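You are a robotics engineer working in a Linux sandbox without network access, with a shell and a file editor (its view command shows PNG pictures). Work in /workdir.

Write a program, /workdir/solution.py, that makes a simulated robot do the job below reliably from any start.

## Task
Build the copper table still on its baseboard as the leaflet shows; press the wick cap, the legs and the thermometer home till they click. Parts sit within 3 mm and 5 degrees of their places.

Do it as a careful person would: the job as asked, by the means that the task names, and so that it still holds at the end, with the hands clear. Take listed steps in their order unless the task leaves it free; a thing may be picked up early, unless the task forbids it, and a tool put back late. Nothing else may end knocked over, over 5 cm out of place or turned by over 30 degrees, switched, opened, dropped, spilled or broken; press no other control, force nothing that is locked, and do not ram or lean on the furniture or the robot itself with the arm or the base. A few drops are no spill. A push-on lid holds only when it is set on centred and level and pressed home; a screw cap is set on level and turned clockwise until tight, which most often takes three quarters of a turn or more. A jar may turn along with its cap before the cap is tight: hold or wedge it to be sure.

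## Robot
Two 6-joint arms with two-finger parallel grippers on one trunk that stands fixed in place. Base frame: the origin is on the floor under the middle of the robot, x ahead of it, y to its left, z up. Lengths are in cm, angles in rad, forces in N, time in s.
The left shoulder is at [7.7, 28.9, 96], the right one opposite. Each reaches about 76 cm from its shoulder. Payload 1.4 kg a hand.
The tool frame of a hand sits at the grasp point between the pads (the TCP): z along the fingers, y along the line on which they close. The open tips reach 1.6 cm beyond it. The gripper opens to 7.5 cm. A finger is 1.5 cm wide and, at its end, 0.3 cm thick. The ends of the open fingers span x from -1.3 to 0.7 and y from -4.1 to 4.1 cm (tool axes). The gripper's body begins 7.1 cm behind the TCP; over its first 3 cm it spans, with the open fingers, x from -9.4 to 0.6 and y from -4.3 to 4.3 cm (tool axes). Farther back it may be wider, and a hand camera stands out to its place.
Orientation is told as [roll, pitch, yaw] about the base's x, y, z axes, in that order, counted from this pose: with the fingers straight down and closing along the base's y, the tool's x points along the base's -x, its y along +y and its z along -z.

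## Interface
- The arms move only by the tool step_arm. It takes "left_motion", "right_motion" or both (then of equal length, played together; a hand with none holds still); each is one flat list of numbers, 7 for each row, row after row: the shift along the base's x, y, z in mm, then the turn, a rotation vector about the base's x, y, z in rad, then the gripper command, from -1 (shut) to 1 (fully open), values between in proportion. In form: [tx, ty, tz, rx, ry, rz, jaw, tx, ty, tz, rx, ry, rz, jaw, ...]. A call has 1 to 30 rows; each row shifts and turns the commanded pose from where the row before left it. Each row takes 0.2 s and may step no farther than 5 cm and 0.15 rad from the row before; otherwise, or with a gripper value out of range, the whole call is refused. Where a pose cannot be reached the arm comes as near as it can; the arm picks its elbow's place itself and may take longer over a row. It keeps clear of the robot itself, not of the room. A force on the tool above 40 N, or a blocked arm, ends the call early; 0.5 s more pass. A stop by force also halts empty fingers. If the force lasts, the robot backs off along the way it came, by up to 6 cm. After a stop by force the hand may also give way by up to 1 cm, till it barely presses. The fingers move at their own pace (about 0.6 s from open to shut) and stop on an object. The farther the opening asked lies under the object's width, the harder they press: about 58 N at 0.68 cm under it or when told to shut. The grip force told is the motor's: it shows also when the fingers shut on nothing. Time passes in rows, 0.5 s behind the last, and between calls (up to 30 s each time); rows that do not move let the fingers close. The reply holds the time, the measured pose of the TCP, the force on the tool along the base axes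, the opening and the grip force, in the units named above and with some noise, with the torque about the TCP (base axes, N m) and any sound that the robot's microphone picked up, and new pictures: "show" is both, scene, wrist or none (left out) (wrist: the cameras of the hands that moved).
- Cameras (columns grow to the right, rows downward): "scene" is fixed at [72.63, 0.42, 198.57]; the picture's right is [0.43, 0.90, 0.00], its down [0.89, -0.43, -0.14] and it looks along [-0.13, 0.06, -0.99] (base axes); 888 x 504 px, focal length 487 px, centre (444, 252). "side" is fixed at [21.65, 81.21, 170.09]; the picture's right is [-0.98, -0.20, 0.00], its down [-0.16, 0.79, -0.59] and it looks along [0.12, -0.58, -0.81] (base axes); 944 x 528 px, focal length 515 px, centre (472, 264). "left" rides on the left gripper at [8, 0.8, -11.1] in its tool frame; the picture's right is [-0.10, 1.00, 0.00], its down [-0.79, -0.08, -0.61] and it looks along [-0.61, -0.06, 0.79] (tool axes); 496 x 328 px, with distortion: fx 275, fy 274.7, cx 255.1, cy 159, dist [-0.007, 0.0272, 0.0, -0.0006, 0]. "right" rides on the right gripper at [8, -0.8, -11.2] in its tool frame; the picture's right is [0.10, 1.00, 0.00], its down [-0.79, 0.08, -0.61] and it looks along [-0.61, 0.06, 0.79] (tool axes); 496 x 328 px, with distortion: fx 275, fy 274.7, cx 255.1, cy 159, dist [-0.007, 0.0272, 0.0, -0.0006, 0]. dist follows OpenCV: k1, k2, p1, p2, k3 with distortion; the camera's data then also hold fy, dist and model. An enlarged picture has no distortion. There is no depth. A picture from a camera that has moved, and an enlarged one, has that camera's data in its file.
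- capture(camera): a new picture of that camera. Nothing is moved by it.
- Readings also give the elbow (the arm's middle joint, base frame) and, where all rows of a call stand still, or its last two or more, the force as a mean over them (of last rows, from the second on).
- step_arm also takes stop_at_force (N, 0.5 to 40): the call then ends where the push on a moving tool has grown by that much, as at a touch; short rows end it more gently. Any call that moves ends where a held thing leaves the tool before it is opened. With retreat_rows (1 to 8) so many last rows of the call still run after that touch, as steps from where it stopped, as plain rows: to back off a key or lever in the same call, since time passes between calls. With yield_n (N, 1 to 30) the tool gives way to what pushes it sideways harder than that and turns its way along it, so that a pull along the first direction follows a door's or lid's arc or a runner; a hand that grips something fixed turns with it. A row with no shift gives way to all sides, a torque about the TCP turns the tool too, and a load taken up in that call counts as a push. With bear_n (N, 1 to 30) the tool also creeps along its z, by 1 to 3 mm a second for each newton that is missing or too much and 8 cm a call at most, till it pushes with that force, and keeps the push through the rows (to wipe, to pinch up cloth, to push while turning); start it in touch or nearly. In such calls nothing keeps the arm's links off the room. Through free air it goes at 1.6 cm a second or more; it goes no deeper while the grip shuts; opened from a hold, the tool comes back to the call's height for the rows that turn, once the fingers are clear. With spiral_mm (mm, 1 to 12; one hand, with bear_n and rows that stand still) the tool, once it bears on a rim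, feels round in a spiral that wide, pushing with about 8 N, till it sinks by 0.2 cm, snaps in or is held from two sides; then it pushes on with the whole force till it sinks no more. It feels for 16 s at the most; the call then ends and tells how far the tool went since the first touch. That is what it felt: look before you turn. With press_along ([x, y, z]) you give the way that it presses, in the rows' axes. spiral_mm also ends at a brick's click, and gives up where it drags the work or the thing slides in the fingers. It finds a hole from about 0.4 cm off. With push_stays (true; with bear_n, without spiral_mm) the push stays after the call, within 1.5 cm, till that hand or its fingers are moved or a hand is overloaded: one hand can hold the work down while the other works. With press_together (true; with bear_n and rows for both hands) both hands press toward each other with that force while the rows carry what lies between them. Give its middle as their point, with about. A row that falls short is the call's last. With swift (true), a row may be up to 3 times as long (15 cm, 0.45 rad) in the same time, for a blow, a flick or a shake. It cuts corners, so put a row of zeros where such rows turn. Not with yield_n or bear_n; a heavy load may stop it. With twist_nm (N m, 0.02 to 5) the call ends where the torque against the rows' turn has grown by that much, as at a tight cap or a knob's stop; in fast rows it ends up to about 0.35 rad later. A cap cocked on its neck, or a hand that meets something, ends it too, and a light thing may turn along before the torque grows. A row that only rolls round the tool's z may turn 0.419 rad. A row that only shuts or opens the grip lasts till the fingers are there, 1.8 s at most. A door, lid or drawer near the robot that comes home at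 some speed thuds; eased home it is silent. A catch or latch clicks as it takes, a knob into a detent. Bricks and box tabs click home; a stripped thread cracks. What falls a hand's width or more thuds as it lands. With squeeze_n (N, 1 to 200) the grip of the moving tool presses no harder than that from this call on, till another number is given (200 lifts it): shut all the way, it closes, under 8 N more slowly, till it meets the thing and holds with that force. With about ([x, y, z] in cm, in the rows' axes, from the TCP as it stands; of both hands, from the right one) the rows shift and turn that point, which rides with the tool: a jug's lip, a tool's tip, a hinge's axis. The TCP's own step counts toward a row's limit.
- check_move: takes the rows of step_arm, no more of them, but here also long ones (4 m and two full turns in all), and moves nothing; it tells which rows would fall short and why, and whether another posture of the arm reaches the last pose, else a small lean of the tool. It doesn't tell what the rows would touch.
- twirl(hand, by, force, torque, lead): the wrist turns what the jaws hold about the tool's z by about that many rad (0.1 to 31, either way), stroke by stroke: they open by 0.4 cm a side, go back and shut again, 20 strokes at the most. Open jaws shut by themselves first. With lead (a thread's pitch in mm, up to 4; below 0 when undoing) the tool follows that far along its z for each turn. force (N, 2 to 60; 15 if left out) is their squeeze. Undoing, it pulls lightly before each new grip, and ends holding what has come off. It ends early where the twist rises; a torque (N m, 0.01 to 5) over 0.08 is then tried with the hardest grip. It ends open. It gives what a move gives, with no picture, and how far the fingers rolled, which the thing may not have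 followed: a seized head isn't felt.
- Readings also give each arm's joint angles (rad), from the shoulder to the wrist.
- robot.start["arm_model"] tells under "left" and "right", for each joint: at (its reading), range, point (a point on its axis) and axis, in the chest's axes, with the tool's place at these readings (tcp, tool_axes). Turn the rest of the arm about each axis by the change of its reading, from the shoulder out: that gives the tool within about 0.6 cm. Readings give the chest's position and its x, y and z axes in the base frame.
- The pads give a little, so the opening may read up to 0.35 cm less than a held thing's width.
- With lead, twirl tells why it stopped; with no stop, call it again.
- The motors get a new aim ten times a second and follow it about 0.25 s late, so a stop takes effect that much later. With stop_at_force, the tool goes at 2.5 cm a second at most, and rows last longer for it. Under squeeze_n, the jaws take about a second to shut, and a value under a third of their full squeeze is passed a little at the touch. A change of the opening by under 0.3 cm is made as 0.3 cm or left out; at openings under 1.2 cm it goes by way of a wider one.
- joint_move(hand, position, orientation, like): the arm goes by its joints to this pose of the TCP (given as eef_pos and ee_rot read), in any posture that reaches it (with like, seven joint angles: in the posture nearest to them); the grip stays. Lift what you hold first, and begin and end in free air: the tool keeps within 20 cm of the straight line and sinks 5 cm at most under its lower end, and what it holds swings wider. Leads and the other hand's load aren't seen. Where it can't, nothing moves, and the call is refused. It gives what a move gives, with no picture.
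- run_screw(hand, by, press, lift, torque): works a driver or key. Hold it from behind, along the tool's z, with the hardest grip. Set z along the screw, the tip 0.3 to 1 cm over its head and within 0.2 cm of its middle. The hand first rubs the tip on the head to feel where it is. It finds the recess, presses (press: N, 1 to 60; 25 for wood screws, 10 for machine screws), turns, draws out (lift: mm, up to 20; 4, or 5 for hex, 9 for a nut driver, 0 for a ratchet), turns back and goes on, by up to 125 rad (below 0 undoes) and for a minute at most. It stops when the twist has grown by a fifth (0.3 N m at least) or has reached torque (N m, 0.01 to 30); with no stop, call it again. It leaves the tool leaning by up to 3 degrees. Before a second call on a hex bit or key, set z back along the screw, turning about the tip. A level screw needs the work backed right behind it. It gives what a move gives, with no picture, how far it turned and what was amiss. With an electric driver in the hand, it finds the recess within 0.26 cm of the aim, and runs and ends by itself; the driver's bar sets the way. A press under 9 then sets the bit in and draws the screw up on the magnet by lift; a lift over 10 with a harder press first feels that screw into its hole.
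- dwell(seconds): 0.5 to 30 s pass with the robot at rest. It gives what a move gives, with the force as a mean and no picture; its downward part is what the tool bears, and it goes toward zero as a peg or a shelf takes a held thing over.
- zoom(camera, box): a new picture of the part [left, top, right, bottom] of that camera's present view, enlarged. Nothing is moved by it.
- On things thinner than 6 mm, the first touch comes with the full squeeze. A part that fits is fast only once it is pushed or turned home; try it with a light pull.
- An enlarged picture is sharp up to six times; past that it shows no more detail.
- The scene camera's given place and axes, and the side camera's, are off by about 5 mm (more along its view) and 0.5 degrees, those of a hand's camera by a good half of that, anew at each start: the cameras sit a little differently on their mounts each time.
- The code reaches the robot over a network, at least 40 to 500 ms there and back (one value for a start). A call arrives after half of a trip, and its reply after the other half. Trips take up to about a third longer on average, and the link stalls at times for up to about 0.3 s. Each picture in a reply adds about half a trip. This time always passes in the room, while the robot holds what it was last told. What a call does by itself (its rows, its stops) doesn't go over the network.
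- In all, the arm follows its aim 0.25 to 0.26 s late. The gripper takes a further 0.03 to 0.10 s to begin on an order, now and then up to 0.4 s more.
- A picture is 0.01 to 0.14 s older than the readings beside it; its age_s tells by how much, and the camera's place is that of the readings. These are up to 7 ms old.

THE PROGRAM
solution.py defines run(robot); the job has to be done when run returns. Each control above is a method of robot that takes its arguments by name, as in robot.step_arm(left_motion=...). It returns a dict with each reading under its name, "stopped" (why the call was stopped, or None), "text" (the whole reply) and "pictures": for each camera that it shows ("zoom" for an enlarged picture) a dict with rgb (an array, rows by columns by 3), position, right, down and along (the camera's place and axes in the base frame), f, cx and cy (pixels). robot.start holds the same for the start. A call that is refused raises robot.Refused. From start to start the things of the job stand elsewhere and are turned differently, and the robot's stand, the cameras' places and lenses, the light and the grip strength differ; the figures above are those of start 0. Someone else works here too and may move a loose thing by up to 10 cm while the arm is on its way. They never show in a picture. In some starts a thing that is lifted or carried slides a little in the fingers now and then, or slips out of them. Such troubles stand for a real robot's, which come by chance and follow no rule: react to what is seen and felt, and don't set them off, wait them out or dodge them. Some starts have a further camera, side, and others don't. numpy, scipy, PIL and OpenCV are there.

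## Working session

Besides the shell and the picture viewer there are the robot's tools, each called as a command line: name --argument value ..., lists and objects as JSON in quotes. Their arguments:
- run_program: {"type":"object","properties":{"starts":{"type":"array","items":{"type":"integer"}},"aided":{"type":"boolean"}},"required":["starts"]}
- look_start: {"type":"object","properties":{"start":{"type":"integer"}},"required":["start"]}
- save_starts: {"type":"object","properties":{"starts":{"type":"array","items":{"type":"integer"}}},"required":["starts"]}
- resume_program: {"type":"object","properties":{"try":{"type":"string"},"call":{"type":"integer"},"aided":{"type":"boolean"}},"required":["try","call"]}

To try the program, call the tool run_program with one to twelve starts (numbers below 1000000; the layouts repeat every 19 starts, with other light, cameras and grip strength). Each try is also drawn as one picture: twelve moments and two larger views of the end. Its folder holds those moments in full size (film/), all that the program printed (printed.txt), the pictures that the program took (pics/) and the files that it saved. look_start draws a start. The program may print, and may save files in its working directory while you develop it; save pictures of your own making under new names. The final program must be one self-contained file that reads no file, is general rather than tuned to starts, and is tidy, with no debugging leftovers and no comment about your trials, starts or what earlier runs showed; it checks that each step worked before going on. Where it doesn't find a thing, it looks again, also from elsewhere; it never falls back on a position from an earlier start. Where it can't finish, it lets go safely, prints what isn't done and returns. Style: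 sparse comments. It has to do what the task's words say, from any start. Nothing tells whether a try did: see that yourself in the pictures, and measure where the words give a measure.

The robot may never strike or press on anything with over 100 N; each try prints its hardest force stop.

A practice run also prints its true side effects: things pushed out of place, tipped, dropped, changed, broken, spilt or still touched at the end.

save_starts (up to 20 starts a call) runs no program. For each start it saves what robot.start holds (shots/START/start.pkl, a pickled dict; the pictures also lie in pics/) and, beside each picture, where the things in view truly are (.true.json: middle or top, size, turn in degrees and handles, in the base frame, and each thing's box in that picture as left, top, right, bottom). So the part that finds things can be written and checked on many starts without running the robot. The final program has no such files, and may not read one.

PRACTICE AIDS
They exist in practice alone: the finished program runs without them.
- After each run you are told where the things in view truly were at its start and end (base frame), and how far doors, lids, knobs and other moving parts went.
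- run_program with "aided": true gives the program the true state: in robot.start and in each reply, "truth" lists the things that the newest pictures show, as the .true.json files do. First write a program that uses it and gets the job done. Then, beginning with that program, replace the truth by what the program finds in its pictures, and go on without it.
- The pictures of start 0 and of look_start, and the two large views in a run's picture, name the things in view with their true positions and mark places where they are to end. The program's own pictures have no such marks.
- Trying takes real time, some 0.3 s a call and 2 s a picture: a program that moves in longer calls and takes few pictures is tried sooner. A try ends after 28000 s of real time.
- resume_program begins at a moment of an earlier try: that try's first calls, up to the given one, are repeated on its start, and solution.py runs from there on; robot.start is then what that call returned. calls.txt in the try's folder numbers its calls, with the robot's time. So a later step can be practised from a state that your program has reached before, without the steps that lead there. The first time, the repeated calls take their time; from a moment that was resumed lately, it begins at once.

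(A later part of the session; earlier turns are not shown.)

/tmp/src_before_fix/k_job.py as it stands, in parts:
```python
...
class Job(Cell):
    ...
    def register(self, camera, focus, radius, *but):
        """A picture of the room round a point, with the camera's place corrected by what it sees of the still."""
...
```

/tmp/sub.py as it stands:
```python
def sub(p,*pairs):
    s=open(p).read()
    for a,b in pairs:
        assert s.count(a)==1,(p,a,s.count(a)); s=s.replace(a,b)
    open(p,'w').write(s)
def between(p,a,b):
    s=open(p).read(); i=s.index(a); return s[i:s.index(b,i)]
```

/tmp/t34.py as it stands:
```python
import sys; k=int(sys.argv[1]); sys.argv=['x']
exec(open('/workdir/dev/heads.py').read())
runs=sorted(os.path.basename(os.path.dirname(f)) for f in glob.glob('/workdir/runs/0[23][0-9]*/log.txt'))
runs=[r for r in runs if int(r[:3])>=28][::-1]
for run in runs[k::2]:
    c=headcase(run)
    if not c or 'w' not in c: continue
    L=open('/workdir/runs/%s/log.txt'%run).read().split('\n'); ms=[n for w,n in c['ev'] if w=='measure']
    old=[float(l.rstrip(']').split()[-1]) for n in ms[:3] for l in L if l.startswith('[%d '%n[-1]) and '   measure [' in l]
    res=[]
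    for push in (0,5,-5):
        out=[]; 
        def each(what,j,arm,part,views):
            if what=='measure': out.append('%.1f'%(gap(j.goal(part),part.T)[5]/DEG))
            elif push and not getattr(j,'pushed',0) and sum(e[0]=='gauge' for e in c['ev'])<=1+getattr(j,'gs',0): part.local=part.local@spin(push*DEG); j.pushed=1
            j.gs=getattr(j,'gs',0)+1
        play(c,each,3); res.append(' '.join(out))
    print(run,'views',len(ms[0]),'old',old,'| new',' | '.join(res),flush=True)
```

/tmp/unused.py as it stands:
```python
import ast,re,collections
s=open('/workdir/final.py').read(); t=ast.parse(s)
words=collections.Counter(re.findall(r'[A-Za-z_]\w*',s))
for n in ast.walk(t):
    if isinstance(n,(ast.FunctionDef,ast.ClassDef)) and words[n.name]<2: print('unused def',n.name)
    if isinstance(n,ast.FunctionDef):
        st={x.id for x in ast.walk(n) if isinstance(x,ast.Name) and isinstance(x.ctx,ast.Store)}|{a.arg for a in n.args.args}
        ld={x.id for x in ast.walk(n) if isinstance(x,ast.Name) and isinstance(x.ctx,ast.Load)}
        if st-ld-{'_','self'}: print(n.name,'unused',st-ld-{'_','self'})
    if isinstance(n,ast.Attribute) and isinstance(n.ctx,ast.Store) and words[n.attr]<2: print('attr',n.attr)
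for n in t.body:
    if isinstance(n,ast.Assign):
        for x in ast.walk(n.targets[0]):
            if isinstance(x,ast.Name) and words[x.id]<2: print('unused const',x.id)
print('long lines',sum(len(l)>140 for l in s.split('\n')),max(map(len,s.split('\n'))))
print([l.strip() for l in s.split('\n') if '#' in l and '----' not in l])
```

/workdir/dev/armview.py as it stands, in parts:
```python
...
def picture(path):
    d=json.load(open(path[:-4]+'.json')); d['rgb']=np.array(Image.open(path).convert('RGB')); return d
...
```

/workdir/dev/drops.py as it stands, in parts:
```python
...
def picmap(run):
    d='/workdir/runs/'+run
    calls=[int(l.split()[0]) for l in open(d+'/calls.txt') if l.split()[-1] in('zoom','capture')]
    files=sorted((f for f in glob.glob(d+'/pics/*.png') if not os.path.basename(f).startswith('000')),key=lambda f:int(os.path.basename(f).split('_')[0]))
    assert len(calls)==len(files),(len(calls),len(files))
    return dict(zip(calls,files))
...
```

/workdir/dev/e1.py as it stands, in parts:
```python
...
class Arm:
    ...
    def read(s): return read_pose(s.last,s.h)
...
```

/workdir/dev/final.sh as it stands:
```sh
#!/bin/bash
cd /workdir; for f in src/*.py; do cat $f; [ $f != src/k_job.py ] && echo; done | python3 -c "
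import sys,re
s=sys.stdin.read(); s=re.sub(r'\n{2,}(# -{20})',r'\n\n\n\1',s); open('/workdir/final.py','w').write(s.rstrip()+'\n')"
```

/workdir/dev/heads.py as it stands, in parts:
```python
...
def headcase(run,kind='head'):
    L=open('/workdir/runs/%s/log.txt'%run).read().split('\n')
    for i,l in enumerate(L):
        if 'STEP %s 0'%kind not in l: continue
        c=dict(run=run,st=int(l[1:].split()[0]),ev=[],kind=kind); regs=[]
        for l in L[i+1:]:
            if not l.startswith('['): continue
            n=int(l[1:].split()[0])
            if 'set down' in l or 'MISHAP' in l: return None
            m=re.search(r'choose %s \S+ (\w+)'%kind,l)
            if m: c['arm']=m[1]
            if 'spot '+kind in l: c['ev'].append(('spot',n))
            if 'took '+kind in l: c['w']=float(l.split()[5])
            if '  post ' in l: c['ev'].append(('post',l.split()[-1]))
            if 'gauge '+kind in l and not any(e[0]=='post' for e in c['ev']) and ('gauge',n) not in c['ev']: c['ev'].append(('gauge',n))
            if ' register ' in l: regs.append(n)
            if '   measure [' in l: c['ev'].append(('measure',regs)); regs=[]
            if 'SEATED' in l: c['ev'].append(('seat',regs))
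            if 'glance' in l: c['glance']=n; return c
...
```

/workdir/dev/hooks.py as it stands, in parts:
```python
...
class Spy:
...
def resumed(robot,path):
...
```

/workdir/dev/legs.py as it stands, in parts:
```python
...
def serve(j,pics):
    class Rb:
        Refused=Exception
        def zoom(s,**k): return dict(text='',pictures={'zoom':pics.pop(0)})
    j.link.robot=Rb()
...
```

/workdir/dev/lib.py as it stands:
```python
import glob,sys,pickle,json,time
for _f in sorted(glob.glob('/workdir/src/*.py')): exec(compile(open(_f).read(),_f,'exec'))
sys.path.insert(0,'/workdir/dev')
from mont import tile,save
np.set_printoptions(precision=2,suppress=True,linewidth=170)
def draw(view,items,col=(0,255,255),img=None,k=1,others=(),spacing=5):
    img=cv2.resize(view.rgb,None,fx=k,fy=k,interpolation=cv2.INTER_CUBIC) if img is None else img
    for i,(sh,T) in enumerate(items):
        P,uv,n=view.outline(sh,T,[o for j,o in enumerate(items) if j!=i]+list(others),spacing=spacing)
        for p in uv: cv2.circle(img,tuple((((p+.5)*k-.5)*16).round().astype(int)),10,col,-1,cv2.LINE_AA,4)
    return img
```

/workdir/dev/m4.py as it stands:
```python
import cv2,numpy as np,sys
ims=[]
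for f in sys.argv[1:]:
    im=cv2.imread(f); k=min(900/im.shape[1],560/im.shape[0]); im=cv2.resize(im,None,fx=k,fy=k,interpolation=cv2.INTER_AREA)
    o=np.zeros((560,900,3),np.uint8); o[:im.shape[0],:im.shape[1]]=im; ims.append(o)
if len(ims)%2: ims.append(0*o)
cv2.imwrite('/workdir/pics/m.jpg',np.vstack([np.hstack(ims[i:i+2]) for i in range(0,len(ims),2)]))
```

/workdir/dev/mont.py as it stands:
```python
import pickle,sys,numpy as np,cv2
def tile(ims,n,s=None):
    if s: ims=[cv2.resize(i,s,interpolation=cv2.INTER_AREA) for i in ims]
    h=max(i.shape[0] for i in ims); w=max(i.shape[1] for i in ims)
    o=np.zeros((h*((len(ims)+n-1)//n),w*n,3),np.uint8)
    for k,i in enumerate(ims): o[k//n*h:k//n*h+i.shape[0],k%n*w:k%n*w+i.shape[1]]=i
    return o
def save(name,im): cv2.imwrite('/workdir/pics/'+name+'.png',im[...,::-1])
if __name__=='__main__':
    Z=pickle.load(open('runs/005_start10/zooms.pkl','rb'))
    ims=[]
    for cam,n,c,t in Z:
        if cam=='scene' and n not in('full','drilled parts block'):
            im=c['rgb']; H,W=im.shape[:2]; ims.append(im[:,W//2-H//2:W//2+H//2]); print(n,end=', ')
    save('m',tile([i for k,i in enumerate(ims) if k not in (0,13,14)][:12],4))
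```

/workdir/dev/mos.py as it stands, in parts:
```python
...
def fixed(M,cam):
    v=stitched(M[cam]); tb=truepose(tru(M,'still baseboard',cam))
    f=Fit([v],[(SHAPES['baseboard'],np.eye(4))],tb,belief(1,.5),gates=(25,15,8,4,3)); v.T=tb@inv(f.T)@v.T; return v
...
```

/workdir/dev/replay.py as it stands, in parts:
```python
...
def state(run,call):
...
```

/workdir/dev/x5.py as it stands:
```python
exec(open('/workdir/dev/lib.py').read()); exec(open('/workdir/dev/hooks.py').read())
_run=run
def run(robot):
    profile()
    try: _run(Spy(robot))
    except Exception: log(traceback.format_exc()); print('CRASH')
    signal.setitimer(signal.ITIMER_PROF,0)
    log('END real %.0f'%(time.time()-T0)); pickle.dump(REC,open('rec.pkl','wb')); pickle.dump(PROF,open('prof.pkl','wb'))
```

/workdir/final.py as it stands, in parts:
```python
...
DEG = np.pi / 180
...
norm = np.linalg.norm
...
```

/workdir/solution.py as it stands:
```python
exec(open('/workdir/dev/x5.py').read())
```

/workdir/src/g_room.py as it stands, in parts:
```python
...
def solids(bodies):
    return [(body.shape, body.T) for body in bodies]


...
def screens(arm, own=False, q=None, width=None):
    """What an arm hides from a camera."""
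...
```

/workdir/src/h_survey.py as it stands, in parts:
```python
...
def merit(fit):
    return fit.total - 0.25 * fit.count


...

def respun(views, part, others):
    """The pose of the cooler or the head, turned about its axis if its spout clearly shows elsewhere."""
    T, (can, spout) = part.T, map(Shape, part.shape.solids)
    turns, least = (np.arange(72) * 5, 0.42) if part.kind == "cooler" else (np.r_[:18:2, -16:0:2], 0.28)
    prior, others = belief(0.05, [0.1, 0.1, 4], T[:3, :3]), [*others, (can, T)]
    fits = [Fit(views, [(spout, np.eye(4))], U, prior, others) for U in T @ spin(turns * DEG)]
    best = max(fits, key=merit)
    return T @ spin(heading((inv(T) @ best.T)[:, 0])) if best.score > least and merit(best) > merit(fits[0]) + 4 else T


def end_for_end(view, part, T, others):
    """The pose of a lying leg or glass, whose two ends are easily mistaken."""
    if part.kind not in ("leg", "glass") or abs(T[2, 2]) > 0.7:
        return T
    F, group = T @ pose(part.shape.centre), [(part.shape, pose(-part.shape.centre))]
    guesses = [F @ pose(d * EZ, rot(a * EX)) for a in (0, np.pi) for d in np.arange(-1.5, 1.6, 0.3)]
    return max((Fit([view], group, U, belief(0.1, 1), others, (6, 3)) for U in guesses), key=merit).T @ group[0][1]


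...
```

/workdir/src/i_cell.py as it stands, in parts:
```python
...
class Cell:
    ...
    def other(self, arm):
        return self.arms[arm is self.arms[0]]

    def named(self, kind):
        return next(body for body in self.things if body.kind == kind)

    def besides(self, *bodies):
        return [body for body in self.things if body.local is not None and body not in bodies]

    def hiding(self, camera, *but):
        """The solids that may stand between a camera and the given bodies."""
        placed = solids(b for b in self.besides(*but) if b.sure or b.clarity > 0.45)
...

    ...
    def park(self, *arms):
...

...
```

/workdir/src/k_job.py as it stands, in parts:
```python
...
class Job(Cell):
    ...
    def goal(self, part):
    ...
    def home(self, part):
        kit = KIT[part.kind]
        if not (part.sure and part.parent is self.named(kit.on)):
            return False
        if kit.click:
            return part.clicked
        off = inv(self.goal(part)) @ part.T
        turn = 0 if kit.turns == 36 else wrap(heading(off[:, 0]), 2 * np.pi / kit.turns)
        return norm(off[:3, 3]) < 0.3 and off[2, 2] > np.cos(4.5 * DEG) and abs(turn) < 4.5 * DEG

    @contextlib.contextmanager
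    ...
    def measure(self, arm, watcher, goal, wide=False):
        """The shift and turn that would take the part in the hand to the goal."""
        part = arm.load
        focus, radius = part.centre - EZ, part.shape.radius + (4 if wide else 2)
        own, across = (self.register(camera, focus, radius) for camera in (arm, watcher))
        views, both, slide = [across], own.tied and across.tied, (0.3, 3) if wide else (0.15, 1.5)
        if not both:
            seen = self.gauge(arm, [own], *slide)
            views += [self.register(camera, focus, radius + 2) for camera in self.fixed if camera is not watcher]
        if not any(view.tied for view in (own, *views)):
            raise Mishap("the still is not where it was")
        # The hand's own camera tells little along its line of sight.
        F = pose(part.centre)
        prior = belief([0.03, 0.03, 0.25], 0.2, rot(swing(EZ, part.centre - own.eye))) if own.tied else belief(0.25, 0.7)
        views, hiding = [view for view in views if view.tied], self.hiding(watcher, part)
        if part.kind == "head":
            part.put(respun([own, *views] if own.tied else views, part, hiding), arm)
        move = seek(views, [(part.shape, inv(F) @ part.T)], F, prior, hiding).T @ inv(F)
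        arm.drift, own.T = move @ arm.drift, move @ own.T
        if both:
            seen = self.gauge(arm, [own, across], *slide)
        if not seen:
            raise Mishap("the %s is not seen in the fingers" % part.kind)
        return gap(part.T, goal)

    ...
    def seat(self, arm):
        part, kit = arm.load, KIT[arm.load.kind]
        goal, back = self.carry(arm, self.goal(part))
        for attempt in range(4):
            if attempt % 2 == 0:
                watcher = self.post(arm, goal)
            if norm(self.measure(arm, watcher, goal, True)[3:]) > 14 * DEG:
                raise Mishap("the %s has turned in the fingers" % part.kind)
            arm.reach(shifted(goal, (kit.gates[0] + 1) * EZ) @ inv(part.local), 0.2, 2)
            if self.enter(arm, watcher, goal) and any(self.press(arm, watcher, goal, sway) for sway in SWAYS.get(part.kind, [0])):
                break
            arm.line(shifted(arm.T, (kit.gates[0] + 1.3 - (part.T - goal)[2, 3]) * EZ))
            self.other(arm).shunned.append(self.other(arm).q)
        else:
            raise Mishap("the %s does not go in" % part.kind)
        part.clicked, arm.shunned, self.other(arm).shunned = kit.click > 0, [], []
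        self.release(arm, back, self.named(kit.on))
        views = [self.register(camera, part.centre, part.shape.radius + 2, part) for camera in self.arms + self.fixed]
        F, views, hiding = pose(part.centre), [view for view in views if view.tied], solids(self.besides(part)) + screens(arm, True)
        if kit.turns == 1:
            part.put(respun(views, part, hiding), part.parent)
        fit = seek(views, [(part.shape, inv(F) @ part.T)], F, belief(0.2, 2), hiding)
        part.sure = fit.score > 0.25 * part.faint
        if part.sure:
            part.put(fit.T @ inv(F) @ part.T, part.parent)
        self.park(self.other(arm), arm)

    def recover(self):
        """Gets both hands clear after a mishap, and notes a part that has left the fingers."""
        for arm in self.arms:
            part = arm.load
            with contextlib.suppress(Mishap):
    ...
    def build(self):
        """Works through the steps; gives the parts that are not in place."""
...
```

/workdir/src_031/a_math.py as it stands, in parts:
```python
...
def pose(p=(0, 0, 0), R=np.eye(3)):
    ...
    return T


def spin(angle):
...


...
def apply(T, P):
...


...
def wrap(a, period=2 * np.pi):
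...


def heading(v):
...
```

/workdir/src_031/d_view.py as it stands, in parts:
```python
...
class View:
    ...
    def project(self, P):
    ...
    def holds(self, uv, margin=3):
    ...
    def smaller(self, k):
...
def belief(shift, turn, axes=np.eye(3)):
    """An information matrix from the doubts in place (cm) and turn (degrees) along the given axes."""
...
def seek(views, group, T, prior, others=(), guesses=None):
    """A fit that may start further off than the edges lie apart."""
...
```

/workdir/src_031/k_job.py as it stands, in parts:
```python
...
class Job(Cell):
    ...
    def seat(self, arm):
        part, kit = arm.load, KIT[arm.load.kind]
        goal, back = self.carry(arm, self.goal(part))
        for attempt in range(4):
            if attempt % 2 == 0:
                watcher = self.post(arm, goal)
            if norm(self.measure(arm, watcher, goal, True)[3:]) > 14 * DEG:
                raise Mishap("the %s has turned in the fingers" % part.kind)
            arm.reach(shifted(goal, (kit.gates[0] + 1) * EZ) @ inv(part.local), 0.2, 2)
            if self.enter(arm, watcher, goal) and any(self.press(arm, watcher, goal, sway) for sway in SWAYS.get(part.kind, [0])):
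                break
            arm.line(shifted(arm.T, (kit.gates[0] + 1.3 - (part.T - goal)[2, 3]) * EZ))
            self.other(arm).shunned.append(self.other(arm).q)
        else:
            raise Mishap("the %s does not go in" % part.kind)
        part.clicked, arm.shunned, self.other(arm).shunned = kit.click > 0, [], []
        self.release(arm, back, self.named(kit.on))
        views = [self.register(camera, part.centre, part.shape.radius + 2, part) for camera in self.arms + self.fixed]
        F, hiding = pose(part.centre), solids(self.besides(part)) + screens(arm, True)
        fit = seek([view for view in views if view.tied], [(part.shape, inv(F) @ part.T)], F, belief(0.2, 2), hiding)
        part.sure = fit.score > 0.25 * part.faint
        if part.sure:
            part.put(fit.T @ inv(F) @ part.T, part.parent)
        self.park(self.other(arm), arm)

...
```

```bash
cd /workdir; python3 - <<'EOF'
exec(open('/workdir/dev/sub.py').read())
sub('src/h_survey.py',(between('src/h_survey.py','def respun','def end_for_end'),'''def respun(views, part, others):
    """The pose of the cooler or the head, turned about its axis if its spout clearly shows elsewhere."""
    T, (can, spout) = part.T, map(Shape, part.shape.solids)
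    prior, others, turns, gates = belief(0.05, [0.1, 0.1, 4], T[:3, :3]), [*others, (can, T)], np.arange(-1, 71) * 5, (10, 5, 3)
    if part.kind == "head":
        views = [view.smaller(max(1, 0.09 * view.f / norm(part.centre - view.eye))) for view in views]
        turns, gates = wrap(np.arange(-1, 29), 30), (3,)
    fits = [Fit(views, [(spout, np.eye(4))], U, prior, others, gates) for U in T @ spin(turns * DEG)]
    best = max(fits, key=merit)
    return T @ spin(heading((inv(T) @ best.T)[:, 0])) if best.score > 0.42 and merit(best) > max(map(merit, fits[:3])) + 4 else T


'''))
sub('src/k_job.py',('''        views, hiding = [view for view in views if view.tied], self.hiding(watcher, part)
        if part.kind == "head":
            part.put(respun([own, *views] if own.tied else views, part, hiding), arm)
        move = seek(views, [(part.shape, inv(F) @ part.T)], F, prior, hiding).T @ inv(F)
''','''        views = [view for view in views if view.tied]
        if part.kind == "head":
            part.put(respun([own, *views], part, self.hiding(None, part)), arm)
        move = seek(views, [(part.shape, inv(F) @ part.T)], F, prior, self.hiding(watcher, part)).T @ inv(F)
'''),
('''        F, views, hiding = pose(part.centre), [view for view in views if view.tied], solids(self.besides(part)) + screens(arm, True)
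        if kit.turns == 1:
            part.put(respun(views, part, hiding), part.parent)
        fit = seek(views, [(part.shape, inv(F) @ part.T)], F, belief(0.2, 2), hiding)
''','''        F, hiding = pose(part.centre), solids(self.besides(part)) + screens(arm, True)
        fit = seek([view for view in views if view.tied], [(part.shape, inv(F) @ part.T)], F, belief(0.2, 2), hiding)
'''),
('''        self.park(self.other(arm), arm)

''','''        self.park(self.other(arm), arm)
        if part.kind == "head":
            views = [self.register(camera, part.centre, part.shape.radius + 2, part) for camera in self.fixed]
            part.put(respun([view for view in views if view.tied], part, self.hiding(None, part)), part.parent)

'''))
EOF
sed -i 's/for push in (0,5,-5)/for push in (0,5,-5,9)/' /tmp/t34.py
for p in 0 1; do timeout 570 python3 /tmp/t34.py $p > /tmp/o$p.txt 2>&1 & done; wait; cat /tmp/o0.txt /tmp/o1.txt
```

```text
030_start87 views 4 old [0.4, -0.2, -0.2] | new 0.5 -0.2 -0.2 | 0.5 -0.2 -0.2 | 0.4 -0.2 -0.2 | 0.5 -0.2 -0.2
030_start85 views 4 old [1.9, -0.7, -0.7] | new -2.8 -5.5 -5.2 | 1.7 -5.4 -5.3 | -2.9 -5.5 -5.3 | -2.5 -5.3 -5.3
030_start81 views 4 old [0.0, -0.1, -0.1] | new -0.0 -0.1 -0.1 | 0.1 -0.2 -0.2 | -0.0 -0.2 -0.2 | 0.1 -0.2 -0.2
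029_start79 views 4 old [0.3, -0.0, -0.2] | new 0.3 -0.1 -0.2 | 0.3 -0.1 -0.2 | 0.3 -0.0 -0.1 | 0.4 -0.1 -0.2
029_start77 views 4 old [-0.4, 0.3, 0.1] | new -0.4 0.3 0.1 | -0.3 0.3 0.1 | -1.1 0.4 0.3 | -0.3 0.3 0.2
029_start75 views 4 old [-0.1, -0.3, 0.4] | new -0.1 -0.3 0.4 | 0.6 -0.1 0.5 | -0.1 -0.2 0.5 | 0.1 -0.3 0.4
029_start73 views 4 old [0.1, -0.1, 0.2] | new 0.1 -0.1 0.2 | 0.1 -0.1 0.2 | 0.1 -0.0 0.2 | 0.2 -0.1 0.2
030_start86 views 2 old [-0.6, 0.1, -0.1] | new -0.6 0.1 -0.1 | -1.2 -0.3 -0.4 | -1.5 -0.3 -0.4 | -1.4 -0.4 -0.5
030_start84 views 4 old [0.2, 0.5, 0.6] | new 0.3 0.5 0.5 | -4.6 -4.0 -3.6 | -2.7 -2.1 -1.8 | 1.5 1.2 0.9
030_start82 views 4 old [0.0, -0.0, 0.5] | new 0.1 -0.0 0.5 | 0.1 -0.0 0.5 | 0.1 -0.0 0.5 | 0.0 -0.0 0.5
030_start80 views 4 old [1.3, -0.3, -0.3] | new -3.4 -4.9 -5.0 | -3.6 -4.9 -4.9 | -3.5 -4.9 -5.0 | -3.5 -4.9 -4.9
029_start78 views 4 old [0.4, -0.5, -0.1] | new 0.4 -0.5 -0.2 | 0.4 -0.5 -0.2 | 0.4 -0.5 -0.2 | 0.4 -0.5 -0.2
029_start76 views 4 old [0.2, 0.1, 0.2] | new 0.3 0.1 0.1 | 0.3 0.1 0.1 | 0.2 0.1 0.2 | 0.3 0.1 0.1
029_start74 views 4 old [0.1, 0.5, 0.1] | new 0.1 0.5 0.1 | 0.2 0.5 0.1 | 0.2 0.5 0.1 | 0.2 0.5 0.1
029_start72 views 4 old [-0.7, 0.3, -0.1] | new -0.7 0.3 -0.1 | -0.4 0.2 -0.2 | -0.5 0.3 -0.2 | -0.5 0.2 -0.2
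```

```bash
cd /workdir; cat > /tmp/t36.py <<'EOF'
import sys; k=int(sys.argv[1]); sys.argv=['x']
exec(open('/workdir/dev/heads.py').read())
runs=sorted(os.path.basename(os.path.dirname(f)) for f in glob.glob('/workdir/runs/0[23][0-9]*/log.txt'))
for RUN in [r for r in runs if int(r[:3])>=27][::-1][k::2]:
    L=open('/workdir/runs/%s/log.txt'%RUN).read().split('\n'); M=picmap(RUN)
    i=[i for i,l in enumerate(L) if 'SEATED head' in l]
    if not i: continue
    i=i[0]; a=int(L[i][1:].split()[0]); g=next((int(l[1:].split()[0]) for l in L[i:] if 'glance' in l),None); st=next((int(l[1:].split()[0]) for l in L[i:] if 'STEP' in l),None)
    if st is None: continue
    out=[]
    for push in 0,5,-6:
        j=state(RUN,st); part=j.named('head'); cam=j.fixed[0]; part.put(part.T@spin(push*DEG),part.parent)
        for n in range(a+1,g+1):
            serve(j,[picture(M[n])]); v=j.register(cam,part.centre,part.shape.radius+2,part)
            if v.tied and v.holds(v.project(apply(part.T,part.shape.points))).all():
                part.put(respun([v],part,j.hiding(None,part)),part.parent); out.append('%.1f %s'%(gap(j.goal(part),part.T)[5]/DEG,j.home(part))); break
    print(RUN,out,flush=True)
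EOF
for p in 0 1; do timeout 570 python3 /tmp/t36.py $p > /tmp/o$p.txt 2>&1 & done; wait; cat /tmp/o0.txt /tmp/o1.txt
```

```text
030_start87 ['0.2 True', '0.1 True', '-0.2 True']
030_start85 ['-5.1 False', '-5.1 False', '-6.5 False']
030_start81 ['-0.0 True', '0.1 True', '0.0 True']
030_start86 ['-0.8 True', '-1.0 True', '-1.0 True']
030_start84 ['0.2 True', '5.2 False', '-5.8 False']
030_start82 ['-0.4 True', '-0.4 True', '-0.4 True']
030_start80 ['0.1 True', '0.5 True', '0.2 True']
```

```bash
cd /workdir; python3 - <<'EOF'
exec(open('/workdir/dev/sub.py').read())
sub('src/k_job.py',('''        return norm(off[:3, 3]) < 0.3 and off[2, 2] > np.cos(4.5 * DEG) and abs(turn) < 4.5 * DEG
''','''        return norm(off[:3, 3]) < 0.3 and off[2, 2] > np.cos(4.5 * DEG) and abs(turn) < (3 if part.kind == "head" else 4.5) * DEG
'''))
EOF
head -20 dev/x4.py dev/x6.py dev/x7.py; dev/final.sh; python3 /tmp/unused.py; awk 'length>140' final.py
```

```text
==> dev/x4.py <==
exec(open('/workdir/dev/lib.py').read()); exec(open('/workdir/dev/hooks.py').read())
def run(robot):
    J=Job(robot); out=[]; rng=np.random.default_rng(0); L,Rr=J.arms; room=Room([])
    def probe(arm,q,other):
        d=gap(read_pose(J.link.readings,arm.name),forward(arm.name,q))
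        r=robot.check_move(**{arm.name+'_motion':list(d*[10,10,10,1,1,1])+[0.]})
        out.append(dict(hand=arm.name,q=q,other=other,text=r['text']))
    def sample(arm,lo,hi,n):
        T=pose(rng.uniform(lo,hi,(n,3)),tool(rng.uniform(-2.5,2.5,n),rng.uniform(-.4,1.7,n))); q,s=arm.solve(T); return q[s>.05]
    q=sample(L,[10,-30,66],[50,60,100],40000); P=balls(L,q,4.); g=(room.tree.query(P)[0]-RADII).min(1)
    for x in q[(g>-1)&(g<7)][:450]: probe(L,x,None)
    for T in (pose([45,-2,96],tool(.6,30*DEG)),pose([44,6,100],tool(.9,70*DEG))):
        Rr.follow([Rr.solve(T)[0]]) if 0 else None
    L.follow([PARK])
    for T in (pose([45,-2,96],tool(.6,30*DEG)),pose([44,6,100],tool(.9,70*DEG))):
        Rr.follow([Rr.solve(T)[0]]); q=sample(L,[25,-20,80],[65,40,120],6000); B=balls(Rr,Rr.motors(),7.5); P=balls(L,q,4.)
        g=np.array([(norm(p[::3,None]-B[None,::3],axis=2)-RADII[::3,None]-RADII[::3]).min() for p in P[:1500]])
        for x in q[:1500][(g>0)&(g<9)][:130]: probe(L,x,Rr.motors())
    pickle.dump(out,open('x4.pkl','wb'))

==> dev/x6.py <==
exec(open('/workdir/dev/lib.py').read())
def run(robot):
    J=Job(robot); L,R=J.arms; out=[]
    J.park()
    for q in ([0.25,0.55,1.35,1.15,0,0],[0.25,0.55,1.35,0.0,0,0],[0.25,0.55,1.35,0.7,0.9,1.2]):
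        J.travel(L,np.array(q)); pts=chain('left',L.q)[1]; focus=0.25*pts[2]+0.75*pts[3]; side=chain('left',L.q)[2][1]
        ps,eyes=vantages(R,Room([],L),focus,(42,50,58),TABLE+22)
        J.travel(R,ps[np.argmax(np.abs(unit(focus-eyes)@side))])
        for cam,rad in [(R,22)]+[(c,24) for c in J.fixed]:
            v=cam.look(focus,rad); out.append((dict(rgb=v.rgb,f=v.f,cx=v.c[0]+.5,cy=v.c[1]+.5),v.T,L.q))
        J.park(R)
    pickle.dump(out,open('arm.pkl','wb'))

==> dev/x7.py <==
exec(open('/workdir/dev/lib.py').read()); exec(open('/workdir/dev/hooks.py').read())
import re,random
SETS=[['leg0','boiler','glass','head'],['cap','leg2','sieve','thermometer'],['burner','ring','cooler','coil'],['leg1','sieve','coil','thermometer'],
      ['cap','ring','glass','head'],['leg0','leg2','cooler','thermometer'],['burner','leg1','boiler','coil'],['cap','leg1','glass','head']]
m=re.search(r'start(\d+)',os.getcwd()); ARM=[None]; TODO=[]
class Dropper(Spy):
    def step_arm(s,**k):
        f=Spy.__getattr__(s,'step_arm'); key=ARM[0] and ARM[0][0]+'_motion'
        if key in k and len(k[key])>=7*5:
            rows=np.reshape(k[key],(-1,7)); n=min(random.randint(3,8),len(rows)-1); rows=rows[:n].copy(); rows[-1,6]=min((ARM[0][1]+1.2)/3.75-1,1); ARM[0]=None
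            f(**{key:rows.ravel().tolist()}); r=f(**{key:[0,0,0,0,0,0,-1]*3}); r['stopped']='TEST DROP'; log('TEST DROP after row',n); return r
        return f(**k)
_carry=Job.carry
def carry(s,arm,goal):
    p=arm.load; name=p.kind+(str([b for b in s.parts if b.kind=='leg'].index(p)) if p.kind=='leg' else '')
    if name in TODO and sys._getframe(2).f_code.co_name!='set_down' and sys._getframe(1).f_code.co_name!='set_down': TODO.remove(name); ARM[0]=(arm.name,arm.width)
    return _carry(s,arm,goal)
Job.carry=carry
_run=run
def run(robot):
edges unused {'eye'}
placed unused {'given'}
known unused {'others'}
spots unused {'radius'}
stands_out unused {'known'}
long lines 0 140
['# For each joint: the dead band of its friction and the slack of its gears (rad), and its stiffness (N m / rad).', '# Spheres along the arm: between which two points of its skeleton, how far along, and their radius.', '# on, at: its seat; gates: the heights over the seat at which it enters something; play: how far aside it may be then;', '# turns: in how many turned ways it fits (36 for round parts); click: the push (N) to allow for;', '# pads: (height on its axis, width there, cost) of the places to grip it', '# Further pads for a part that has fallen over, each with its distance from the axis.', '# A tight part is pressed straight first, then rocked by so many degrees.', '# What lies flat on the table is pinched with the very corners of the fingertips.', '# A lying leg may be met aslant: the closing fingers swing it round.', '# For each thing, the plainest first: a point in its thickest part, and a radius that it covers there from any side.', "# The baseboard stands flat on the table, so any height or tilt in the fit is the camera's error.", '# One picture tells neither the depth nor the swing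 of so thin a thing.', "# The hand's own camera tells little along its line of sight."]
```

```bash
cd /workdir; cat > dev/x8.py <<'EOF'
exec(open('/workdir/dev/lib.py').read()); exec(open('/workdir/dev/hooks.py').read())
def run(robot):
    j=resumed(Spy(robot),'/workdir/runs/030_start83/state761.pkl'); print('left',[p.kind for p in j.build()])
EOF
echo "exec(open('/workdir/dev/x8.py').read())" > solution.py
```

```text
(no output)
```

resume_program --try "030_start83" --call 761

```text
start 83: the program ran to its end; ended at 2038 s after 340 calls; force stops 0; side effects: none; picture: runs/031_start83/film.png
truly, at the start (base frame, cm): still baseboard middle [41.4, 1.8, 78.4], turned 83.0 degrees; spirit burner middle [37.9, 26.9, 75.8], turned -15.0 degrees; stand ring middle [54.7, 32.8, 75.9], turned -59.0 degrees; copper boiler middle [33.1, 45.3, 78.4], turned 101.0 degrees; herb sieve middle [27.0, 20.9, 76.8], turned 62.0 degrees; onion head middle [35.4, -28.3, 78.9], turned -121.0 degrees; receiving glass middle [62.5, -8.7, 76.3], turned -31.0 degrees; copper cooler middle [39.2, -45.5, 77.9], turned -80.0 degrees; copper coil middle [44.4, -48.0, 76.6], turned 115.0 degrees; wick cap middle [28.3, 5.2, 75.3], turned -39.0 degrees; stand leg middle [56.1, -22.2, 79.6], turned -93.0 degrees; stand leg middle [55.9, -25.7, 79.6], turned -93.0 degrees; stand leg middle [55.7, -29.2, 79.6], turned -93.0 degrees; dial thermometer middle [69.4, -34.8, 75.8], turned -106.0 degrees; ring rest middle [54.7, 32.8, 74.9], turned -79.0 degrees; drilled parts block middle [55.6, -31.4, 75.1], turned -93.0 degrees
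truly, at the end (base frame, cm): still baseboard middle [41.4, 1.8, 78.4], turned 83.0 degrees; spirit burner middle [40.2, -6.6, 77.6], turned -52.0 degrees; stand ring middle [40.3, -6.6, 85.0], turned -157.0 degrees; copper boiler middle [40.3, -6.7, 87.1], turned 23.0 degrees; onion head middle [41.0, -1.8, 95.3], turned 82.0 degrees; receiving glass middle [43.0, 13.5, 78.1], turned -8.0 degrees; copper cooler middle [42.2, 8.2, 85.9], turned 82.0 degrees; copper coil middle [41.9, 6.2, 87.1], turned -105.0 degrees; stand leg middle [42.5, -11.9, 80.8], turned -78.0 degrees; stand leg middle [34.6, -5.8, 80.8], turned -47.0 degrees; dial thermometer middle [40.4, -6.6, 98.9], turned -133.0 degrees
Trying again, as the thermometer is not where it was.
left []
```

```bash
cd /workdir; grep -v "seek#\|trim" runs/031_start83/log.txt | cut -c1-170 | head -120
```

```text
[769 1404s]   glance leaf 0.86 base 0.65 bloc 0.86 ring 0.76 boil 0.70 head 0.75 cool 0.65 siev 0.59 burn 0.49 cap 0.00 coil 0.50 ther 0.46 leg 0.00 leg 0.00 leg 0.00 gla
[771 1404s] STEP head 0 real 1038 cpu 3 mem 150
[771 1404s]   choose head inf
[771 1404s]   detour head 1.08 [ 32. -28.  74.   1.]
[781 1427s]   took head w 2.16 local [-1.3 -0.2 -1.1  0.4 -0.7 -0.5]
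[784 1435s]   carried head w 2.16 lean 1
[794 1445s]    lower True 3.6 F [-0.4, 0.2, 2.5]
[798 1449s]   set down
[799 1455s]   choose head 0.87 right lean 24 z 8.7
[807 1468s]   took head w 2.23 local [-2.3 -0.5 -1.1  0.2  0.4  0.1]
[809 1473s]   carried head w 2.23 lean 24
[810 1479s]   post left
[814 1479s]    respun -0
[814 1479s]    measure [ 2.6 -1.7 45.8 -0.1  1.4 -0.1]
[821 1496s]    respun -0
[821 1496s]    measure [-0.3  1.3 40.5  0.2  0.1  0.1]
[826 1506s]    respun 0
[826 1506s]    measure [-1.3 -0.1 35.3 -0.1  0.5 -0.3]
[831 1515s]    respun 0
[831 1515s]    measure [ 0.7  0.2 38.9  0.  -0.1 -0. ]
[836 1525s]    respun 0
[836 1525s]    measure [-0.6 -0.9 31.2 -0.7  0.6  0.3]
[841 1536s]    respun 0
[841 1536s]    measure [ 0.9  0.9 37.4  0.  -0.1 -0.2]
[846 1545s]    respun 0
[846 1545s]    measure [-1.6 -0.8 36.7 -0.3  0.2  0.2]
[848 1554s]    lower True 1.37 F [3.5, 1.0, -0.6]
[853 1557s]    respun 0
[853 1557s]    measure [ 1.9  0.8 16.4  0.  -0.3 -0.1]
[858 1566s]    respun 0
[858 1566s]    measure [-0.9 -0.7 17.  -0.2 -0.3 -0.3]
[863 1574s]    respun 0
[863 1574s]    measure [-0.6 -0.4 17.5 -0.2 -0.4 -0.3]
[868 1582s]    respun 0
[868 1582s]    measure [ 1.9  1.1 18.1  0.1 -0.9 -0.4]
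[873 1591s]    respun 0
[873 1591s]    measure [ 0.6  0.7 12.9 -0.1 -0.8 -0.3]
[875 1600s]    lower False 1.29 F [3.7, 0.1, 5.2]
[879 1600s]    respun 0
[879 1600s]    measure [ 0.6  0.6 13.   0.1 -1.  -0.3]
[880 1608s]    bear 3 dev [ 0.   0.  -0.4 -0.1  0.2  0. ] F [-2.1, -1.1, 2.1] [-0.02, 0.07, 0.0] lean 26
[884 1608s]    respun 0
[884 1608s]    measure [ 0.5  0.6 12.9  0.  -0.7 -0.3]
[885 1616s]    bear 3 dev [ 0.1  0.   0.  -0.  -0.  -0. ] F [-0.7, -0.3, 4.0] [-0.02, 0.13, -0.02] lean 26
[885 1616s]   enter False
[890 1618s]    respun 0
[890 1618s]    measure [-1.4 -1.3 39.1 -0.8  0.2 -0.4]
[896 1628s]    respun 0
[896 1628s]    measure [-0.2 -0.5 42.1 -0.9  0.3  0. ]
[901 1641s]    respun 0
[901 1641s]    measure [-1.2  1.7 36.7 -0.4 -0.1  0.3]
[906 1649s]    respun 0
[906 1649s]    measure [ 0.   1.4 37.4  0.  -0.2  0.1]
[911 1658s]    respun 0
[911 1658s]    measure [-0.3 -0.1 36.2 -0.1 -0.1  0. ]
[913 1667s]    lower True 1.32 F [1.6, 0.9, -0.7]
[918 1669s]    respun -0
[918 1669s]    measure [-0.9 -1.1 17.8 -0.3 -0.  -0.1]
[923 1677s]    respun -0
[923 1677s]    measure [ 0.7 -0.3 17.3 -0.2 -0.2 -0.1]
[928 1686s]    respun -0
[928 1686s]    measure [-0.   0.7 13.9 -0.1  0.1 -0. ]
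[931 1696s]    lower False 1.39 F [3.4, 2.3, 3.8]
[935 1696s]    respun -0
[935 1696s]    measure [ 0.6  1.1 12.8  0.2 -0.6 -0.2]
[936 1705s]    bear 3 dev [-0.1 -0.2 -0.7 -0.  -0.1 -0. ] F [-1.2, -0.3, 0.2] [-0.02, 0.02, 0.03] lean 26
[940 1705s]    respun -0
[940 1705s]    measure [ 0.6  1.  12.9  0.2 -0.6 -0.2]
[941 1713s]    bear 3 dev [0. 0. 0. 0. 0. 0.] F [0.7, 0.5, 3.8] [-0.03, 0.08, 0.0] lean 26
[941 1713s]   enter False
[943 1717s]   post left
[947 1717s]    respun -0
[947 1717s]    measure [ 1.   1.1 47.3 -0.2 -0.5 -0.1]
[953 1730s]    respun -0
[953 1730s]    measure [ 0.7 -0.9 41.8 -0.7  0.   0.1]
[958 1744s]    respun -0
[958 1744s]    measure [-0.3  1.8 36.2 -0.2  0.1  0.2]
[963 1756s]    respun -0
[963 1756s]    measure [-0.3 -0.2 34.8 -0.4  0.1 -0.1]
[965 1767s]    lower True 1.18 F [-0.7, 0.1, -2.4]
[970 1769s]    respun -0
[970 1769s]    measure [ 0.4 -1.  15.9 -0.7 -0.2 -0.1]
[975 1779s]    respun -0
[975 1779s]    measure [-0.2 -0.4 15.9 -0.5 -0.2  0. ]
[979 1791s]    lower True 1.59 F [4.0, 1.3, 2.1]
[983 1791s]    respun -0
[983 1791s]    measure [-0.1  1.1  1.3  0.2 -0.4  0. ]
[983 1791s]   enter True
[984 1800s]    bear 3 dev [-1.3 -1.  -0.8 -0.1  0.   0. ] F [-0.7, -0.7, 1.3] [0.03, 0.01, 0.0] lean 26
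[985 1802s]    bear 0 dev [ 0.2 -0.1  0.9  0.1 -0.1  0. ] F [-0.1, 0.6, -1.9] [-0.05, -0.03, -0.01] lean 26
[989 1802s]    respun -0
[989 1802s]    measure [-0.5  1.4  1.4  0.8 -0.1 -0. ]
[989 1802s]   pressed True
[1000 1837s]    respun 0
[1000 1837s] SEATED head [-0.2  1.4  0.3] 1.15
[1002 1837s]   glance leaf 0.84 base 0.62 bloc 0.89 ring 0.78 boil 0.73 head 0.61 cool 0.58 siev 0.59 burn 0.49 cap 0.00 coil 0.49 ther 0.48 leg 0.00 leg 0.00 leg 0.00 gl
[1004 1837s] STEP thermometer 0 real 1738 cpu 212 mem 264
[1004 1837s]   choose thermometer 4.21 right lean 92 z 5.0
[1004 1837s]   detour thermometer 4.04 [ 39.  -31.   75.8   0. ]
[1010 1859s]   !! take the thermometer is not where it was
[1010 1859s] MISHAP the thermometer is not where it was
[1011 1862s]   recovered [(7.49, None), (5.0, None)]
[1014 1868s]   glance leaf 0.84 base 0.64 bloc 0.90 ring 0.79 boil 0.74 head 0.61 cool 0.60 siev 0.59 burn 0.49 cap 0.00 coil 0.50 **ther 0.48 leg 0.00 leg 0.00 leg 0.00 
[1028 1895s]   examined thermometer True [ 68.73 -35.89  75.81   0.3    0.95  -0.  ]
[1028 1895s]   find thermometer scene Changes sure 0 [ 68.73 -35.89  75.81  -0.  ]
[1030 1895s] STEP thermometer 1 real 1788 cpu 226 mem 264
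[1030 1895s]   choose thermometer 5.56 right lean 92 z 5.0
[1030 1895s]   detour thermometer 5.3 [ 36.  -31.   75.8   0. ]
[1042 1924s]   took thermometer w 3.46 local [-1.5  0.4  1.4 -0.6 -0.2  0.1]
[1044 1931s]   carried thermometer w 3.46 lean 92
[1045 1938s]   post left
[1049 1938s]    measure [ 1.8  0.  54.6  0.2 -1.1 -0.4]
[1053 1953s]    measure [-0.2 -1.6 42.  -0.3  0.   0.1]
[1056 1958s]    measure [ 0.2  0.1 39.3  0.   0.2  0.4]
[1059 1964s]    lower False 3.93 F [0.0, -0.4, 3.2]
[1061 1964s]    measure [ 2.6  3.1 37.4  1.5 -0.9  0.2]
[1062 1968s]    bear 3 dev [ 0.3  0.3  0.  -0.  -0.1 -0. ] F [-2.0, -1.5, 3.4] [-0.03, 0.06, -0.02] lean 92
[1064 1968s]    measure [ 2.7  3.2 36.8  1.5 -0.8  0.2]
[1065 1971s]    bear 3 dev [ 0.  -0.2 -0.2 -0.   0.  -0.1] F [-1.9, -1.6, 3.2] [-0.01, -0.01, 0.06] lean 92
[1065 1971s]   enter False
```

```bash
cd /workdir; sed -n '/STEP thermometer 0/,/took thermo/p' runs/031_start83/log.txt | cut -c1-170; sed -n '/enter False/,$p' runs/031_start83/log.txt | tail -32 | grep -v "seek#\|trim" | cut -c1-150; F=runs/031_start83/fits; n=$(sed -n '/STEP thermometer 0/,/took thermo/p' runs/031_start83/log.txt | grep "spot" | sed 's/.*seek#\([0-9]*\).*/\1/'); python3 dev/m4.py $(for i in $n; do printf "$F/%03d.jpg " $i; done)
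```

```text
[1004 1837s] STEP thermometer 0 real 1738 cpu 212 mem 264
[1004 1837s]   choose thermometer 4.21 right lean 92 z 5.0
[1004 1837s]   detour thermometer 4.04 [ 39.  -31.   75.8   0. ]
[1006 1852s]     seek#209 spot thermometer score 0.44 n 201 strain 1.1 [-0.8 -0.2 -1.4 -1.4  0.2 -0.4]
[1007 1856s]    trim [-0.9 -1.9  0.6  0.  -0.1  0. ]
[1009 1859s]    trim [ 3.6  0.3  0.3 -0.4 -1.  -0.2]
[1010 1859s]     seek#210 spot thermometer score 0.23 n 239 strain 28.8 [ 6.1 -4.4  1.9  5.1  0.3 -0.7]
[1010 1859s]   !! take the thermometer is not where it was
[1010 1859s] MISHAP the thermometer is not where it was
[1011 1862s]   recovered [(7.49, None), (5.0, None)]
[1014 1868s]   glance leaf 0.84 base 0.64 bloc 0.90 ring 0.79 boil 0.74 head 0.61 cool 0.60 siev 0.59 burn 0.49 cap 0.00 coil 0.50 **ther 0.48 leg 0.00 leg 0.00 leg 0.00 
[1015 1868s]     seek#211 register baseboard score 0.62 n 1633 strain 0.0 [-0.1 -0.1  0.4 -0.  -0.   0. ]
[1028 1895s]     seek#212 examine thermometer score 0.47 n 162 strain 0.4 [ 1.  -0.5 -1.  -1.3  0.7  0.1]
[1028 1895s]     seek#213 examine thermometer score 0.48 n 162 strain 0.3 [-0.2 -0.3  0.7 -1.2  0.4 -0.3]
[1028 1895s]     seek#214 examine thermometer score 0.47 n 162 strain 0.4 [ 1.  -0.5 -1.  -1.3  0.7  0.1]
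[1028 1895s]     seek#215 examine thermometer score 0.39 n 161 strain 4.0 [-2.5 -3.4  3.5 -4.4  0.9 -0.9]
[1028 1895s]   examined thermometer True [ 68.73 -35.89  75.81   0.3    0.95  -0.  ]
[1028 1895s]   find thermometer scene Changes sure 0 [ 68.73 -35.89  75.81  -0.  ]
[1030 1895s] STEP thermometer 1 real 1788 cpu 226 mem 264
[1030 1895s]   choose thermometer 5.56 right lean 92 z 5.0
[1030 1895s]   detour thermometer 5.3 [ 36.  -31.   75.8   0. ]
[1032 1910s]     seek#216 spot thermometer score 0.43 n 201 strain 1.1 [-1.2 -1.  -1.5 -0.4  0.1 -0.2]
[1033 1913s]    trim [-2.4 -0.2 -4.2 -0.3  0.9 -0.1]
[1036 1916s]     seek#217 spot thermometer score 0.53 n 240 strain 1.3 [ 0.2  1.6 -0.5 -0.4  0.1 -0.1]
[1037 1918s]    trim [ 0.8 -2.4  0.7 -0.2 -0.4 -0.3]
[1038 1920s]    trim [ 0.4 -1.1  0.5 -0.4 -0.4 -0.4]
[1042 1924s]     seek#218 gauge thermometer score 0.59 n 170 strain 0.6 [ 0.5  1.4 -0.9 -0.4  0.3 -0.4]
[1042 1924s]   took thermometer w 3.46 local [-1.5  0.4  1.4 -0.6 -0.2  0.1]
[1071 1974s]    measure [ 3.5  4.3 48.7  1.7 -1.2 -0. ]
[1075 1991s]    measure [ 0.1 -0.5 46.4  0.6  0.3  0.5]
[1083 2002s]    lower False 4.64 F [-1.0, -0.2, 4.5]
[1085 2002s]    measure [ 0.4 -0.2 23.8  2.6 -0.8 -0.1]
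[1085 2002s]   enter True
[1086 2007s]    bear 3 dev [ 0.2 -2.7 10.5  2.2 -1.3 -1. ] F [-3.5, -1.1, 7.7] [-0.07, 0.08, 0.01] lean 92
[1087 2010s]    step |  / heard: snap
[1087 2010s]    stroke 14 True dev [  0.6  -1.2 -15.4  -0.9   1.2  -0. ]
[1088 2011s]    bear 0 dev [ 0.   0.2 -0.5  0.3 -0.  -0. ] F [0.9, 0.8, 0.4] [0.04, -0.02, 0.05] lean 91
[1088 2011s]   pressed True
[1097 2035s] SEATED thermometer [-0.9  0.1  0.6] 0.85
[1099 2035s]   glance leaf 0.85 base 0.65 bloc 0.89 ring 0.80 boil 0.73 head 0.59 cool 0.62 siev 0.59 burn 0.49 cap 0.00 coil 0.48 ther 0.00 leg 0.00 
```

View /workdir/pics/m.jpg

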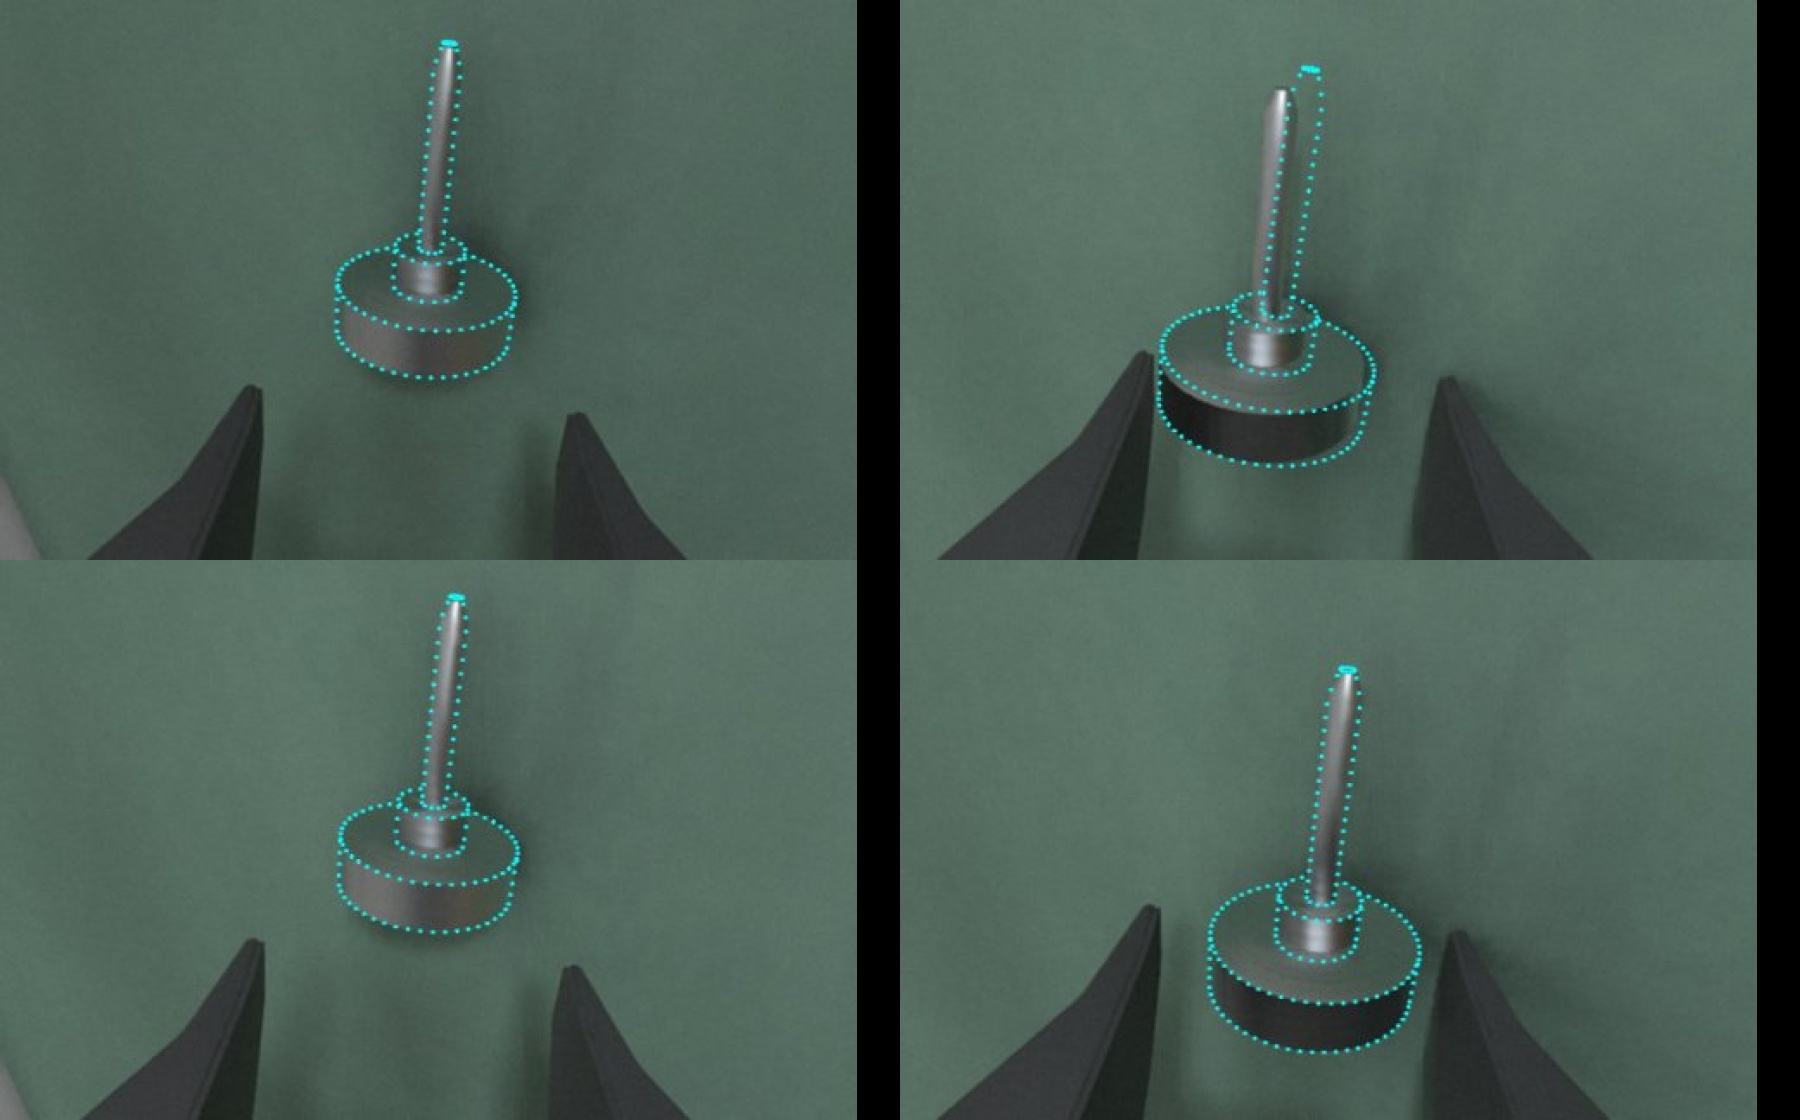

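```bash
cd /workdir; cp -r src src_032; echo "exec(open('/workdir/dev/x5.py').read())" > solution.py
```

```text
(no output)
```

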